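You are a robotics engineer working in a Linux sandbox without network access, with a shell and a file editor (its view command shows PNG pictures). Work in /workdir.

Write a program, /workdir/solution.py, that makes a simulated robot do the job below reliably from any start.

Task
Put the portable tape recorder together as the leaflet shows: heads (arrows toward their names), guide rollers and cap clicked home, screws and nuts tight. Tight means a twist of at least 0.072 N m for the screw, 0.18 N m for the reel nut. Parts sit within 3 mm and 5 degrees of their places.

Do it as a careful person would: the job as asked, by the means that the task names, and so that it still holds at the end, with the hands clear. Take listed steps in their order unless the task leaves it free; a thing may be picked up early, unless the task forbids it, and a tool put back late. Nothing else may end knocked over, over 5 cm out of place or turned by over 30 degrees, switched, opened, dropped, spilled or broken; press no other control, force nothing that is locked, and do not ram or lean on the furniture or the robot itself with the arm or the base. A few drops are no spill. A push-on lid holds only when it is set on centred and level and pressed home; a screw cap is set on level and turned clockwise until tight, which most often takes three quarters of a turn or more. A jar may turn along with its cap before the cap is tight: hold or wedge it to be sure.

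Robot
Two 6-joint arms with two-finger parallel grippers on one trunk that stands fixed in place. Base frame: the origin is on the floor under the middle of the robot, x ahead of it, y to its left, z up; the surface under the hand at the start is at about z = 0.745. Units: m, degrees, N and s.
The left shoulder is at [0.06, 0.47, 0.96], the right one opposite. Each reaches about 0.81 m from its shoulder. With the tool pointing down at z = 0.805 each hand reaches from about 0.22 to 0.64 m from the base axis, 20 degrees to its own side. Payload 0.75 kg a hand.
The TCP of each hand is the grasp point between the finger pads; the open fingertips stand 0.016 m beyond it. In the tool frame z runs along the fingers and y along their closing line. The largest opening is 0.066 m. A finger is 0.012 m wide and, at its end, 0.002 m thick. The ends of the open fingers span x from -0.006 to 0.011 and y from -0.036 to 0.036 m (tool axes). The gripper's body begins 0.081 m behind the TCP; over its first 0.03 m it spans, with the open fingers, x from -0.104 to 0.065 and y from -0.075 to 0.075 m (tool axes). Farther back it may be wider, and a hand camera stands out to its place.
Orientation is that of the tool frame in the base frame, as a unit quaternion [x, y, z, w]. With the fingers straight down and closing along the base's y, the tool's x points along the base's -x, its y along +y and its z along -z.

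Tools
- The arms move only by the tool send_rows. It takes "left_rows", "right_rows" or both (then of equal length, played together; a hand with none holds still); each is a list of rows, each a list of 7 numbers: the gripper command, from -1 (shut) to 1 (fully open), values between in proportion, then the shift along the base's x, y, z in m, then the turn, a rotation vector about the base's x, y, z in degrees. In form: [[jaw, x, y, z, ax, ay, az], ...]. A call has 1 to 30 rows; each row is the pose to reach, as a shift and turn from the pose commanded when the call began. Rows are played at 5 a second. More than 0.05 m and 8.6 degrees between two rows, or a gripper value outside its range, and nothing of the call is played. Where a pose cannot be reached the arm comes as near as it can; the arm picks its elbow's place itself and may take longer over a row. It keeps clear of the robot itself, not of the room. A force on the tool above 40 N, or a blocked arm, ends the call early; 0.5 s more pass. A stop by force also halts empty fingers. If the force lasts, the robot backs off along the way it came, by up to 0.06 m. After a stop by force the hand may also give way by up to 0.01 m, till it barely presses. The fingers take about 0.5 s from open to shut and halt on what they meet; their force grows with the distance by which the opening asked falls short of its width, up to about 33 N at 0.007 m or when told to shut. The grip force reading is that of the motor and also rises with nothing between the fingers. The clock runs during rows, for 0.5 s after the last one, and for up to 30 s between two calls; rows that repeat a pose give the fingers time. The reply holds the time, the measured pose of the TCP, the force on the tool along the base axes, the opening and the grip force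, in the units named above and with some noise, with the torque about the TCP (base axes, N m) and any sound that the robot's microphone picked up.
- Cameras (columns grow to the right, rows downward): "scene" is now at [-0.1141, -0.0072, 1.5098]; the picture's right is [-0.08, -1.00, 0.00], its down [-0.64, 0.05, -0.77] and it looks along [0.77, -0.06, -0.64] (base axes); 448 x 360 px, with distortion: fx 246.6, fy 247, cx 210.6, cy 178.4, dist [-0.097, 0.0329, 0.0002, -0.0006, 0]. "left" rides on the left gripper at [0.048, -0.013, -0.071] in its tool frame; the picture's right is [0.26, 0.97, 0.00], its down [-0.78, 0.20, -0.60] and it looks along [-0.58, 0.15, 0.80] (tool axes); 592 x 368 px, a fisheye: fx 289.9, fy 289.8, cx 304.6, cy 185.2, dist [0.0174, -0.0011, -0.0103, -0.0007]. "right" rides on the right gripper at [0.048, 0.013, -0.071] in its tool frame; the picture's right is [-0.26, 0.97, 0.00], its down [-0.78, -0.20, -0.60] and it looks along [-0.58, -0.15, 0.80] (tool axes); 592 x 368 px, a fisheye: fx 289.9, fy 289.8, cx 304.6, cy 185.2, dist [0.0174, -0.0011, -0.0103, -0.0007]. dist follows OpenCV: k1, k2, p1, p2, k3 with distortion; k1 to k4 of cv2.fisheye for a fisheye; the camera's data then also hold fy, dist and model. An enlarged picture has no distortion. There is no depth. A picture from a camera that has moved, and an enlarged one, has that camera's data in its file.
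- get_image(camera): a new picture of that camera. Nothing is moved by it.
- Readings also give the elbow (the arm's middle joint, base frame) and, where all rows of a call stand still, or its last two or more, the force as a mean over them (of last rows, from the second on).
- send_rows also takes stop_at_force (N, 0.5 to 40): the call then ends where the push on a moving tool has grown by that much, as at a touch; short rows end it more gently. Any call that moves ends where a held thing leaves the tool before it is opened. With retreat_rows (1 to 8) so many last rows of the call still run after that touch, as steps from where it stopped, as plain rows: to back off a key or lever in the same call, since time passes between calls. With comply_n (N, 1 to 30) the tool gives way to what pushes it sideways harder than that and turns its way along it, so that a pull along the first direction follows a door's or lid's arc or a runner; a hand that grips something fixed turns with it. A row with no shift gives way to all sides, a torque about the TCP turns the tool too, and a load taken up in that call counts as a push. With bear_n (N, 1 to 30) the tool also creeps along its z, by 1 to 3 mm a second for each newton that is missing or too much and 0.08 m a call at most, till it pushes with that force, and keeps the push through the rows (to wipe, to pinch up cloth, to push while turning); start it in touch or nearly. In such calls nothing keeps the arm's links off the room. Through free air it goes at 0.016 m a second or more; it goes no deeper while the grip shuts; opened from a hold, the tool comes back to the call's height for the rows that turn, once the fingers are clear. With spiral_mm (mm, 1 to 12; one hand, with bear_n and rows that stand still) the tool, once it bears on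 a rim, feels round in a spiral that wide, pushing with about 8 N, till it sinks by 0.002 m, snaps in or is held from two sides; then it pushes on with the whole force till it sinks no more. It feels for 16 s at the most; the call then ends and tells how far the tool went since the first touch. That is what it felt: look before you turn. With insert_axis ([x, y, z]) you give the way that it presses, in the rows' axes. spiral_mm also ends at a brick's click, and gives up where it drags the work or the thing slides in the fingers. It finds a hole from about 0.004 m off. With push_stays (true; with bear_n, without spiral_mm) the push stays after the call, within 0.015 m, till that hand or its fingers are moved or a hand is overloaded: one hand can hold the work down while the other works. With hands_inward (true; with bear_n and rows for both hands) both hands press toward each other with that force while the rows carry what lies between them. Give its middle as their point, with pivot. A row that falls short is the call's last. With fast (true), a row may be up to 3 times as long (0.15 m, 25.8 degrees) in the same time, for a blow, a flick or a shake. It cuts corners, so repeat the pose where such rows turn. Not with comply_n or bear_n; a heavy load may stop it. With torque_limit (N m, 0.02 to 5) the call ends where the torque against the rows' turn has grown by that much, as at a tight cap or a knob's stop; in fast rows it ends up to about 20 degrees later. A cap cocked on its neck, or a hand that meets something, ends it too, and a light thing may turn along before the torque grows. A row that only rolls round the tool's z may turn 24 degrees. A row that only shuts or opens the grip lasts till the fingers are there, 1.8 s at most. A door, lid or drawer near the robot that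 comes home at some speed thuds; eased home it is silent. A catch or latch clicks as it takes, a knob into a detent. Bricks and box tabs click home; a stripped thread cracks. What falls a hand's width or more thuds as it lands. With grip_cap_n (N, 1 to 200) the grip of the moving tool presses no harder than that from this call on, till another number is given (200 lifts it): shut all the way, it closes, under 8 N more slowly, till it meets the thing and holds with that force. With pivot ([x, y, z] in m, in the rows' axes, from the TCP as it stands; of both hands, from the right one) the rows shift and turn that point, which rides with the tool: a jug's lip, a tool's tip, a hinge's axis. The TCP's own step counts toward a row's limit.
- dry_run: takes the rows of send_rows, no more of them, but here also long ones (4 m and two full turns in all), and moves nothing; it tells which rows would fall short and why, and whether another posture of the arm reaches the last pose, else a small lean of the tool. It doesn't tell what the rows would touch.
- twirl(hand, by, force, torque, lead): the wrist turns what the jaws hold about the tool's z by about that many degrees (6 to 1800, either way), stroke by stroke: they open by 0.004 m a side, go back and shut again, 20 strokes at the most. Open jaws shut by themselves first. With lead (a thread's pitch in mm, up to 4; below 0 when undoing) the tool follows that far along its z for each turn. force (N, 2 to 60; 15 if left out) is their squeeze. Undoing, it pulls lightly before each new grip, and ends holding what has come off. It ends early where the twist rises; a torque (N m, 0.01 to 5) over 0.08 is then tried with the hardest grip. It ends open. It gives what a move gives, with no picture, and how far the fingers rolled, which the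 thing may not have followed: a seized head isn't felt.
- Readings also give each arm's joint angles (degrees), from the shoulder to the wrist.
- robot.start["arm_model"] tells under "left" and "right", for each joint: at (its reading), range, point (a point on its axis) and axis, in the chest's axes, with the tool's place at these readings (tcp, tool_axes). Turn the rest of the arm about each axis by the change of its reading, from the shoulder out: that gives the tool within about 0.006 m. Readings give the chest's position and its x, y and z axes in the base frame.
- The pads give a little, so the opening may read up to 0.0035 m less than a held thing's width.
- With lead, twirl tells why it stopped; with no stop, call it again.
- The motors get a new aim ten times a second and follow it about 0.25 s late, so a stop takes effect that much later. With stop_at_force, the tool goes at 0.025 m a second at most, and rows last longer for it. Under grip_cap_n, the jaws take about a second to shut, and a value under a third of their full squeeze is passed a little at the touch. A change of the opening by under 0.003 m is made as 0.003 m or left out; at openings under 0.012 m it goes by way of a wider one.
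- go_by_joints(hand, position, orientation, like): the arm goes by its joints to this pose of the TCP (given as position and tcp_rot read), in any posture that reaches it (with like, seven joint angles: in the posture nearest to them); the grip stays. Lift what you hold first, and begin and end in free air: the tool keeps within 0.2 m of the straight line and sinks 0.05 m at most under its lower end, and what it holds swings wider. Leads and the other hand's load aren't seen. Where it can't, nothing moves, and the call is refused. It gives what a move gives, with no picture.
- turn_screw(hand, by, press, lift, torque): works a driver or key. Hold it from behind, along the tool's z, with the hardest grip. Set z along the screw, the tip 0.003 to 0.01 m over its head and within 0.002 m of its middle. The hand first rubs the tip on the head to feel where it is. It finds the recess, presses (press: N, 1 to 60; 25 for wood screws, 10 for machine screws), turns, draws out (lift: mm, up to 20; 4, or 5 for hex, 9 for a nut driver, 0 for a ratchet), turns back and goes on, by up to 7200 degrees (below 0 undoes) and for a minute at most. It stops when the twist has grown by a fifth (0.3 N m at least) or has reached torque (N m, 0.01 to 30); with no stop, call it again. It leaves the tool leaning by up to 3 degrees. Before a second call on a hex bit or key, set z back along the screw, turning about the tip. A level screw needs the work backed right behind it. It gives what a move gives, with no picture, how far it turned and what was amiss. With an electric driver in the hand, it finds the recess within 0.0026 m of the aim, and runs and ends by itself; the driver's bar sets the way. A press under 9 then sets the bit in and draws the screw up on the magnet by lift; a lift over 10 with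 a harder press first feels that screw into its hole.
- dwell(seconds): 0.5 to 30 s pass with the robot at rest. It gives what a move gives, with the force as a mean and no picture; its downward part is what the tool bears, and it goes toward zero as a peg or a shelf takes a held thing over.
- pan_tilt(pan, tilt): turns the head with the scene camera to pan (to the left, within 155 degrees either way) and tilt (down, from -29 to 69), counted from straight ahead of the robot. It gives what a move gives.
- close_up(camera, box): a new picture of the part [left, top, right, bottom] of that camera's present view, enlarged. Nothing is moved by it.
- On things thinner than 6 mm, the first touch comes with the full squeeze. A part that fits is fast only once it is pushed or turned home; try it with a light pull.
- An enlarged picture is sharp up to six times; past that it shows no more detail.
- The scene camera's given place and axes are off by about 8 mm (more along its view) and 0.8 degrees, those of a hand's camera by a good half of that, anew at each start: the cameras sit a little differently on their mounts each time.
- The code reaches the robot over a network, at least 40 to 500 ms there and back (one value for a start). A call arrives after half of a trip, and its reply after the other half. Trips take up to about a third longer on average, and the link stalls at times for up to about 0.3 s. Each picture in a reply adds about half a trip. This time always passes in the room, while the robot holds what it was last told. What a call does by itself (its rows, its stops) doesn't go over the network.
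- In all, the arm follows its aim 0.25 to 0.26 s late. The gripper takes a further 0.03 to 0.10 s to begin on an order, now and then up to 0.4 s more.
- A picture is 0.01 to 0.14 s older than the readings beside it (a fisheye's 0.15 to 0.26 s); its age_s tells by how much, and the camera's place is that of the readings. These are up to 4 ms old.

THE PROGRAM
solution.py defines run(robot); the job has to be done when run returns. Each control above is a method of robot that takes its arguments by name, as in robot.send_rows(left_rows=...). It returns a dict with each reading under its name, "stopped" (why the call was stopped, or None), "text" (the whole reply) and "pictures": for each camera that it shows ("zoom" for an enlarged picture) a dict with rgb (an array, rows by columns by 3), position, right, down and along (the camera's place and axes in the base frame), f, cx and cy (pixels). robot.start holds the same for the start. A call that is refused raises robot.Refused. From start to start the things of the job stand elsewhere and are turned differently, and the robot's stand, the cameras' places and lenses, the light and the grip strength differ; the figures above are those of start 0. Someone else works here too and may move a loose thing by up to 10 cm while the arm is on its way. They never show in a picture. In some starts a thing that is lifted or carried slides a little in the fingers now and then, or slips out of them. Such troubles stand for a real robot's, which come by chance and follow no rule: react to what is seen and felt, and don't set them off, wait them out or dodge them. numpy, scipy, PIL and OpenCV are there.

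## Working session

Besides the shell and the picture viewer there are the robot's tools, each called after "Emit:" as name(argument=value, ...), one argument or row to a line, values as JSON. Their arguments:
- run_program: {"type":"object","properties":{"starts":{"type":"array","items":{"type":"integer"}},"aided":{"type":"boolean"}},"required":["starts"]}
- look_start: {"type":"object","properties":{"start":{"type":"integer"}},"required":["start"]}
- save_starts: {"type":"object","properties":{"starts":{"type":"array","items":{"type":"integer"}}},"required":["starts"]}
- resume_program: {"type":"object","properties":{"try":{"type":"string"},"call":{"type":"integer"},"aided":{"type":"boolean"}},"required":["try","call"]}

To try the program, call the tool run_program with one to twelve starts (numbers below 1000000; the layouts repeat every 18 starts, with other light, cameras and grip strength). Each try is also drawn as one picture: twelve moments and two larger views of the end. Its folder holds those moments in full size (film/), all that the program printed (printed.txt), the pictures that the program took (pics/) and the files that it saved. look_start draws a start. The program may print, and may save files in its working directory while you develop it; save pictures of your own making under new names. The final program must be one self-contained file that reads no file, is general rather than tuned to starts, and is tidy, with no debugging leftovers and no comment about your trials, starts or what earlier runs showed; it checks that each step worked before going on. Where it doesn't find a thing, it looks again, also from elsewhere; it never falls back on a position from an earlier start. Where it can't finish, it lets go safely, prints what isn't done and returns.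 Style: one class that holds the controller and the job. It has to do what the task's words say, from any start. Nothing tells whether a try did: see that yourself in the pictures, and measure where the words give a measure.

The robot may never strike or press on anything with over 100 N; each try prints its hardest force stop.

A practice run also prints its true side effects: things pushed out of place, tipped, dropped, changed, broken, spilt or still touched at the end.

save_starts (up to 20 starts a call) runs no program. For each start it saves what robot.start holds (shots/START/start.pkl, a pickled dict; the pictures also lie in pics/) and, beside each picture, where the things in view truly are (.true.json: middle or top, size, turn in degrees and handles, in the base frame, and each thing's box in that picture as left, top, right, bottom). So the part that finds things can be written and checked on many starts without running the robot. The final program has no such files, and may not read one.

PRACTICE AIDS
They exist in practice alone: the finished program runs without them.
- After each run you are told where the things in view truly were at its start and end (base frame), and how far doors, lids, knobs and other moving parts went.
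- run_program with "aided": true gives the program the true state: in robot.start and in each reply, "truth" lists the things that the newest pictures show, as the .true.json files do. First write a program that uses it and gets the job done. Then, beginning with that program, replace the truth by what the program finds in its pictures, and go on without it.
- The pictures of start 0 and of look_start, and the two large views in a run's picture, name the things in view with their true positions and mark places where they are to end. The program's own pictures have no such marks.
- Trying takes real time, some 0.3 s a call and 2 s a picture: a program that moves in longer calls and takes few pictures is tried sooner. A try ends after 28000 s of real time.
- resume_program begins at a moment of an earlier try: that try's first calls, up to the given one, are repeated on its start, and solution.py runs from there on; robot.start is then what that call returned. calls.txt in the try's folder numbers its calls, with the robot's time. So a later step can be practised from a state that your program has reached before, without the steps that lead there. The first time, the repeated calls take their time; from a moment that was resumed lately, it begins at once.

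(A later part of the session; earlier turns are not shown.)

```bash
cd /workdir/dev; cat src/f_job.py
```

```text
    # ---- bringing a held part onto its seat

    def over(self, seat, goal, height):
        """The tool's pose that holds the part so high (mm) over its goal."""
        return self.recorder() @ shift(z=height) @ goal @ inv(self.held.pose)

    def aside(self, seat):
        """The shift from a seat's axis toward the hole of the loose part that has to be passed on the way there."""
        mouth = seat.pose @ shift(z=seat.clear)
        for thing in self.things:
            if thing.seat and thing.name == seat.through:
                return shift(*0.7 * (self.recorder() @ (thing.pose @ inv(thing.seat.pose) @ mouth - mouth))[:2, 3] / MM)
        return np.eye(4)

    def height_above(self, hand, goal):
        """How far (mm) the held part is above its goal."""
        return (self.tool(hand) @ self.held.pose - self.recorder() @ goal)[2, 3] / MM

    def sight_both(self, hand, seat, loose):
        view = self.look(hand)
        if not self.sight_held(view, loose):
            raise Mishap(f"the {seat.name} sits askew in the fingers")
        if not self.sight_recorder(view):
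            raise Mishap("the recorder is not where it was")
        for thing in self.things:
            if thing.seat and thing.name == seat.through:
                self.measure(view, thing)

    def offer(self, hand, seat, goal):
        """Holds the part in line with its seat, just clear of the pin or hole."""
        self.travel(hand, self.over(seat, goal, seat.clear + 20))
        self.offered = SimpleNamespace(thing=self.held, seat=seat, pose=shift(z=seat.rest) @ goal, hand=hand)
        for loose, height, within in ((True, 7, 1), (False, 3, 0.5)):
            self.sight_both(hand, seat, loose)
            if np.linalg.norm(wrist_of(hand, self.over(seat, goal, seat.rest))) > SAFE_REACH + (1 if seat.through else 6) * MM:
                raise Mishap(f"the {seat.name} has turned in the fingers, and its place is now out of reach")
            self.settle(hand, self.aside(seat) @ self.over(seat, goal, seat.clear + height), within, 6)

    def ease(self, hand, seat, goal):
        """Takes a screw through the cover, which it draws into line, and down its hole by small steps. It gives up at
        the first touch, since a push on a caught screw tips it out of the fingers; False if it does not get down."""
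        height, stalled = self.height_above(hand, goal), 0
        for _ in range(30):
            if height < seat.rest + 1.5 or stalled > 6 or self.touching(hand):
                break
            spot = (self.aside(seat) if height > seat.clear - 1.2 else np.eye(4)) @ self.over(seat, goal, height)
            astray = np.hypot(*self.tip_miss(hand, spot)[:2])
            step = 2.4 if height < seat.clear - 4.5 else np.clip(1.9 - 2 * astray, 0, 1.3)
            self.nudge(hand, shift(z=-step) @ spot)
            before, height = height, self.height_above(hand, goal)
            stalled = (stalled + step + 0.8) * (height > before - 0.3)
        return height < seat.rest + 3.5

    def slide(self, hand, seat, goal):
        """Lowers the held part to where it rests; False if it does not get there. A part that is caught at the mouth is
        moved in circles; farther down it is pushed harder."""
        radii, pushes, mouth = [1.2, 2.2, 3], [6, 10, 15], seat.clear - 4
        for depth in (0.5, 2.8):
            self.creep(hand, self.over(seat, goal, max(seat.clear - depth, seat.rest)), 0.6, 4)
        while (height := self.height_above(hand, goal)) > seat.rest + 1:
            self.check_grip(hand, self.held)
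            self.follow(hand, line(self.over(seat, goal, height), self.over(seat, goal, max(height - 5, seat.rest - 3)), 2))
            now = self.height_above(hand, goal)
            if now > max(height - 1.5, seat.rest + 1):
                if now > mouth and radii:
                    circle = disc(radii.pop(0), corners=8)
                    spots = (*circle / 2, *circle, (0, 0))
                    self.follow(hand, [shift(*spot) @ self.over(seat, goal, now - 1) for spot in spots], pushes=3)
                elif now <= mouth and pushes:
                    self.follow(hand, [self.over(seat, goal, now - 1)] * 3, pushes=pushes.pop(0))
                else:
                    return now < seat.rest + 3.5
        return True

    def press(self, hand, most):
        """Pushes straight down ever harder, till a snap is heard."""
        aim = self.tool(hand)
        for push in np.linspace(10, most, 5):
            if self.snapped or self.follow(hand, [aim] * 3, pushes=push - np.array([4, 2, 0])):
                break
            aim[2, 3] = self.tool(hand)[2, 3]
        self.follow(hand, [self.tool(hand)] * 2)
        return self.snapped

    def press_in(self, hand, seat, goal):
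        """Presses the held part into its catch, setting it straight before each push; False if it stands on the rim."""
        for most in (26, 30, 34):
            self.sight_both(hand, seat, most > 26)
            if most > 26 and self.height_above(hand, goal) > seat.clear - 2:
                return False
            self.settle(hand, self.over(seat, goal, min(self.height_above(hand, goal), seat.rest)), 0.7, 4)
            self.held.latched = self.press(hand, most)
            if self.held.latched:
                break
        if self.held.latched and self.held.kind.period == 360:
            self.sight_both(hand, seat, True)
            self.follow(hand, [self.over(seat, goal, self.height_above(hand, goal))] * 4, pushes=(4, 4, 8, 12))
        return True

    def swing(self, hand, seat, by, drop=0, push=0):
        """Turns the gripped part about its seat's axis."""
        start, centre = self.tool(hand), (self.recorder() @ seat.pose)[:3, 3]
        shares = np.linspace(0, 1, int(abs(by) / 8) + 3)[1:]
        self.follow(hand, [shift(z=-drop * share) @ swung(start, centre, by * share) for share in shares], pushes=push)

    def retake(self, thing):
        """Lifts a part off its seat, to be put on anew."""
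        stroke = self.plan_stroke(thing, self.upright(thing), abs(TURNS))
        self.clasp(thing, stroke)
        goal = thing.seat.pose @ turn("z", yaw_of(thing.pose))
        self.offered = SimpleNamespace(thing=thing, seat=thing.seat, pose=thing.pose, hand=stroke.hand)
        thing.pose, thing.seat, self.held = inv(self.tool(stroke.hand)) @ self.pose_of(thing), None, thing
        thing.pose[1, 3] -= (thing.pose @ thing.kind.holds[0])[1, 3]
        self.lift(stroke.hand, 12)
        return stroke.hand, goal

    def insert(self, seat):
        """Fetches a part and slides it onto its seat; there it is clicked in, or a nut is started on its thread."""
        hand, goal = self.retake(self.thing_on(seat)) if self.thing_on(seat) else self.fetch(seat)
        thing, lower, self.snapped = self.held, self.ease if seat.through else self.slide, False
        clicks = seat.task == "click" and (thing.kind.period < 360 or abs(yaw_of(goal)) < 15)
        for spot in ((0, 0), (0, 0), *disc(0.8, corners=4 if seat.through else 1)):
            self.offer(hand, seat, goal)
            if lower(hand, seat, shift(*spot) @ goal) and (not clicks or self.press_in(hand, seat, goal)):
                break
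            self.lift(hand, seat.clear + 5 - self.height_above(hand, goal))
        else:
            raise Mishap(f"the {seat.name} does not go onto its place")
        if seat.task == "screw" and not seat.through:
            self.swing(hand, seat, -50, 1, 4)
        self.follow(hand, [self.tool(hand)])
        self.release(hand)
        thing.pose, thing.seat = inv(self.recorder()) @ thing.pose, seat
        self.inspect(hand, thing)
        if not self.lodged(seat):
            raise Mishap(f"the {seat.name} stands on the rim of its hole")
        self.leg, self.offered, self.barred = None, None, []

    # ---- working on a part that is on its seat

    def height_of(self, thing):
        return (thing.pose - thing.seat.pose)[2, 3] / MM

    def lodged(self, seat):
        """The part on a seat, unless it is a screw that has not gone down its hole."""
        thing = self.thing_on(seat)
        return None if thing and seat.through and self.height_of(thing) > seat.rest + 3.5 else thing

    def upright(self, thing):
        """The pose in the world that a fitted part has when it stands straight on its seat."""
        yaw = yaw_of(thing.pose) * (thing.kind.period > 90)
        return self.recorder() @ thing.seat.pose @ shift(z=self.height_of(thing)) @ turn("z", yaw)

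    def measure(self, view, thing):
        """Measures how a part sits on its seat; False if it does not show there."""
        part, guess, loose = thing.kind, self.upright(thing), 1.5 if thing.name == "head cover" else 0.5
        self.restated(view, thing)
        likely = spread((loose, loose, 2), (1 / loose, 1 / loose, 5))
        found = fit_either(view, part.shape, guess, likely, spread((1, 1, 5), 7) if thing.seat.through else likely)
        if thing.seat.task == "click" and part.period == 360 and not thing.latched:
            self.paint(view, view.hand)
            found = find(view, part, [np.eye(4)], guess[:3, 3], 0.002, ((1, 1, 2), (5, 5, 6)), 2)
        pose = inv(self.recorder()) @ found.pose
        shows = (found.score > (0.25 if thing.latched else 0.42)
                 and np.linalg.norm((pose - thing.seat.pose)[:2, 3]) < 4 * MM and tilt_of(pose) < 14)
        if shows:
            thing.pose = pose
        return shows

    def inspect(self, hand, thing):
        """Looks at a part on its seat. One that is not there is struck off."""
        view = self.look(hand)
        self.sight_recorder(view)
        if not self.measure(view, thing):
            self.offered = SimpleNamespace(thing=thing, seat=thing.seat, pose=thing.pose, hand=hand)
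            self.things = [other for other in self.things if other is not thing]
            raise Mishap(f"the {thing.name} does not show on its place")

    def plan_stroke(self, thing, pose, penalty):
        stroke = best_stroke(thing.kind, pose, self.reliefs(thing), penalty, thing.kind.period < 90)
        if not np.isfinite(stroke.cost):
            raise Mishap(f"the {thing.name} cannot be gripped on its place")
        return stroke

    def clasp(self, thing, stroke):
        """Grips a fitted part."""
        hand = stroke.hand
        self.travel(hand, shift(z=22) @ self.upright(thing) @ stroke.grasp, min(thing.kind.width + 9, 66))
        self.inspect(hand, thing)
        self.settle(hand, shift(z=8) @ self.upright(thing) @ stroke.grasp, 0.8)
        self.settle(hand, self.upright(thing) @ stroke.grasp, 0.7, 4)
        self.grip(hand, 0)
        self.check_grip(hand, thing)

    def unclasp(self, hand, thing):
        self.grip(hand, min(thing.kind.width + 9, 66))
        self.lift(hand, 22)
        self.inspect(hand, thing)

    def set_home(self, thing):
        """Sees that a loosely fitting part is all the way down."""
        if self.height_of(thing) > 2.5:
            stroke = self.plan_stroke(thing, self.upright(thing), abs(TURNS))
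            self.clasp(thing, stroke)
            self.follow(stroke.hand, line(self.tool(stroke.hand), shift(z=-self.height_of(thing)) @ self.tool(stroke.hand), 1), pushes=6)
            thing.pose[2, 3] = thing.seat.pose[2, 3] + MM
            self.unclasp(stroke.hand, thing)
        if self.height_of(thing) > 2.8:
            raise Mishap(f"the {thing.name} does not go all the way down")

    def aim_head(self, thing):
        """Turns a head's arrow toward its name, or as far that way as the hand can; once there, presses it home."""
        left = abs(wrapped(yaw_of(thing.pose) + TURNS))
        stroke = self.plan_stroke(thing, self.upright(thing), left / 40 + 2 * (left > 7) + abs(TURNS) / 500)
        self.clasp(thing, stroke)
        left, self.snapped = wrapped(yaw_of(thing.pose) + stroke.by), False
        by = stroke.by - left * (abs(left) < 12)
        self.swing(stroke.hand, thing.seat, by + np.sign(by), 0, 2)
        thing.pose = thing.pose @ turn("z", by)
        if abs(left) < 12 and not thing.latched and self.press(stroke.hand, 32):
            thing.latched, thing.pose[2, 3] = True, thing.seat.pose[2, 3]
        self.unclasp(stroke.hand, thing)

    def push_home(self, thing):
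        """Presses on a part from above with the fingertips."""
        gap = 14 if thing.name == "guide roller" else 1
        top = shift(z=corners_of(thing.kind.shape)[:, 2].max() / MM)
        grasps = tools_for((top @ turn("z", np.arange(0, 360, 10)))[:, None], LEANS, 0.01).reshape(-1, 4, 4)
        tools = shift(z=2) @ self.upright(thing) @ grasps
        costs = np.array([tool_costs(hand, tools, self.reliefs(), gap, push=CLICK) for hand in HANDS])
        if not np.isfinite(costs.min()):
            raise Mishap(f"the top of the {thing.name} is out of reach")
        hand, grasp, self.snapped = HANDS[costs.min(1).argmin()], grasps[costs.min(0).argmin()], False
        self.travel(hand, shift(z=20) @ self.upright(thing) @ grasp, 40)
        self.inspect(hand, thing)
        self.settle(hand, shift(z=4) @ self.upright(thing) @ grasp, 0.8, gap=gap)
        self.creep(hand, shift(z=-2) @ self.upright(thing) @ grasp, 0.8)
        if self.press(hand, 22 if thing.latched else 37):
            thing.latched, thing.pose[2, 3] = True, thing.seat.pose[2, 3]
        self.lift(hand, 22)
        self.grip(hand, 40)
        self.inspect(hand, thing)

    def click(self, thing):
        """Sees that a part is clicked home, and that a head's arrow points at its name. A part that stays down after
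        two of the hardest pushes is home, even if its snap was not heard."""
        head, twists, pushes = thing.kind.period == 360, 0, 0
        while twists + pushes < 6:
            askew = abs(wrapped(yaw_of(thing.pose))) * head
            thing.latched |= pushes > 1 and askew < 10 and self.height_of(thing) < 1.5
            aimed = askew < (2.5 if twists < 2 else 4)
            if thing.latched and aimed and (pushes or head * tilt_of(thing.pose) < 2):
                return
            if thing.latched and not aimed or head and not thing.latched and (askew > 10 or twists < pushes):
                self.aim_head(thing)
                twists += 1
            else:
                self.push_home(thing)
                pushes += 1
        raise Mishap(f"the {thing.name} does not click home")

    def tighten(self, thing):
        """Turns a screw or nut clockwise, stroke by stroke, till it withstands ever more twist three times running, or till
        it has been turned on well past the length of its thread, with the fingers slipping on it."""
        seat, (lowest, twist) = thing.seat, THREADS[thing.name]
        penalty = np.where(TURNS < 0, 200 / abs(TURNS + 0.01), np.inf)
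        stroke = self.plan_stroke(thing, shift(z=lowest + 0.7) @ self.recorder() @ seat.pose, penalty)
        hand, angles = stroke.hand, np.linspace(0, stroke.by, 2 * int(-stroke.by / 16) + 3)

        def tool(angle, up=0):
            return shift(z=up + max(lowest - self.height_of(thing), 0)) @ self.upright(thing) @ turn("z", angle) @ stroke.grasp

        self.clasp(thing, stroke)
        advance, left, streak, withstood = -stroke.by / 360 * seat.pitch, seat.rest + 2, 0, False
        for count in itertools.count(1):
            left = min(left, self.height_of(thing) + 2.5)
            thing.pose[2, 3] -= np.clip(self.height_of(thing), 0, advance) * MM
            path = [tool(angle) for angle in angles]
            stopped = self.follow(hand, path[1:], 0, pushes=2, torque_limit=twist + 0.025 * streak) or ""
            reached = np.argmin([np.linalg.norm(apart(each, self.tool(hand))[3:]) for each in path])
            streak = (streak + 1) * ("torque" in stopped and self.height_of(thing) < 1.5)
            withstood |= streak > 0
            if self.holds(hand, thing):
                left -= advance
            elif stopped and self.height_of(thing) < 0.7 and reached > len(path) / 2:
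                left -= advance / 2
            if left < 0 or streak > 2 or count * advance > seat.rest + 5 or not self.lodged(seat):
                break
            self.glide(hand, [tool(angle, 5) for angle in angles[reached::-2]] + [tool(0, 3)] * 2, thing.kind.width + 12, fast=True)
            if count % 4 == 0:
                self.inspect(hand, thing)
            self.creep(hand, tool(0), 1, 3)
        self.unclasp(hand, thing)
        if self.height_of(thing) > 2 or not withstood and (left > 0 or thing.name == "reel nut"):
            raise Mishap(f"the {thing.name} is not tight yet")

    # ---- bringing the recorder within reach

    def berth(self):
        """A pose nearer to the robot and square to it, to which only loose parts are in the recorder's way; None if there is none."""
        here = self.recorder()
        fixed = [body for thing in self.things if thing.name in CLUTTER for body in placed(thing.kind.shape, thing.pose)]
        relief, way = reliefs_of(self.floor, fixed)[1], -unit(here[:2, 3])
        for length in np.arange(np.clip(np.hypot(*here[:2, 3]) / MM - 520, 25, 130), 5, -5):
            berth = shift(*way * length) @ here @ turn("z", -wrapped(yaw_of(here), 90))
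            outline = carry(berth, level(np.vstack([np.linspace((-150, y), (150, y), 60) for y in (-117, 105)]), 0))
            if np.percentile(heights_at(relief, outline), 90) < TABLE + 3 * MM:
                return berth
        return None

    def clear_way(self, berth):
        """Sets aside the parts that the recorder would run into, or come too near to."""
        case = np.vstack([level(oblong(-150, 150, -117, 105), z) for z in (-69, 4)])
        swept = lump(np.vstack([carry(self.recorder(), case), carry(berth, case)]))
        arrived = reliefs_of(self.floor * 0, placed(RECORDER.shape, shift(x=-20) @ berth))[2]
        for thing in [thing for thing in self.things if thing.name in KINDS and not thing.seat]:
            if heights_at(arrived, carry(thing.pose, footprint(thing.kind))).any():
                self.set_aside(thing, swept)

    def tow(self, berth):
        """Draws the recorder along the table with both hands, by a pair of its pins."""
        pins = pin_grasps(self.recorder(), self.reliefs())
        if not np.isfinite(pins.cost):
            raise Mishap("the recorder's pins are out of reach")
        for hand, grasp in pins.grasps.items():
            self.travel(hand, shift(z=30) @ self.recorder() @ grasp, 24, hand == HANDS[0])
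            self.sight_recorder(self.look(hand))
            self.settle(hand, self.recorder() @ grasp, 1, 5)
            self.grip(hand, 0)
            if self.gap(hand) < 2:
                raise Mishap("the pin is not between the fingers")
        ways = {hand: ((berth - self.recorder()) @ grasp)[:3, 3] for hand, grasp in pins.grasps.items()}
        self.play({hand: [frame(origin=share * (way + TOW_LAG * unit(way))) @ tool_at(hand, self.arms[hand].aim)
                          for share in np.linspace(0, 1, 31)[1:]] for hand, way in ways.items()})
        for hand in HANDS:
            self.follow(hand, [self.tool(hand)])
        for hand in HANDS:
            self.grip(hand, 24)
            self.lift(hand, 35)

    def draw_nearer(self):
        """Brings the recorder's seats within easy reach, as far as there is room."""
        for _ in range(4):
            berth = None if within_reach(self.recorder(), self.floor) else self.berth()
            if berth is None:
                break
            self.clear_way(berth)
            self.tow(berth)
            self.survey()
        self.moored = True

    # ---- the job

    def next_seat(self):
        """The first seat in the leaflet's order that needs work. Screws and nuts are started in pairs, then tightened."""
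        for step in LEAFLET:
            unfinished = [seat for seat in step if not (self.thing_on(seat) and self.thing_on(seat).done)]
            if unfinished:
                return min(unfinished, key=lambda seat: seat.task == "screw" and bool(self.lodged(seat)))
        return None

    def advance(self, seat):
        thing = self.lodged(seat)
        if thing:
            {"set": self.set_home, "click": self.click, "screw": self.tighten}[seat.task](thing)
            thing.done = True
        elif self.moored:
            self.insert(seat)
        else:
            self.draw_nearer()

    def let_go(self):
        """Puts what is held back where it was taken, and opens and raises the hands."""
        if self.held and self.leg and self.holds(self.leg.hand, self.held):
            with suppress(Mishap):
                self.lift(self.leg.hand, 40)
                self.put_down(self.leg.hand, self.leg.start)
                self.offered = None
        self.things, self.held = [thing for thing in self.things if thing is not self.held], None
        for hand in HANDS:
            if not self.arms[hand].parked:
                self.grip(hand, min(self.gap(hand) + 10, 66))
                self.follow(hand, line(self.tool(hand), shift(z=30) @ self.tool(hand), 7))

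    def recover(self):
        """Frees the hands and takes stock. A part that was lost over its seat may have landed on it."""
        self.let_go()
        self.barred += [self.leg] * bool(self.leg)
        offered, self.offered, self.leg = self.offered, None, None
        if offered:
            thing = offered.thing
            thing.seat, thing.pose = offered.seat, offered.pose
            self.things = [other for other in self.things if other is not thing] + [thing]
            with suppress(Mishap):
                self.hover(offered.hand, self.pose_of(thing)[:3, 3], backs=(70, 100))
                self.inspect(offered.hand, thing)
            self.offered = None
        self.survey()

    def run(self):
        """Works through the leaflet. After a mishap it takes stock and goes on from what it then finds."""
        self.reply = self.robot.pan_tilt(pan=0, tilt=48)
        mishaps, shaken = Counter(), True
        while (seat := self.next_seat()) and mishaps[id(seat)] < 8:
            try:
                if shaken:
                    self.recover()
                else:
                    self.advance(seat)
                shaken = False
            except (Mishap, self.robot.Refused, ValueError) as mishap:
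                print(f"{seat.name}: {mishap}")
                mishaps[id(seat)] += 1
                shaken = True
        if self.next_seat():
            self.let_go()
            print("Not done:", ", ".join(seat.name for seat in SEATS if not (self.thing_on(seat) and self.thing_on(seat).done)))
        for hand in HANDS:
            self.park(hand)


def run(robot):
    Assembler(robot).run()
```

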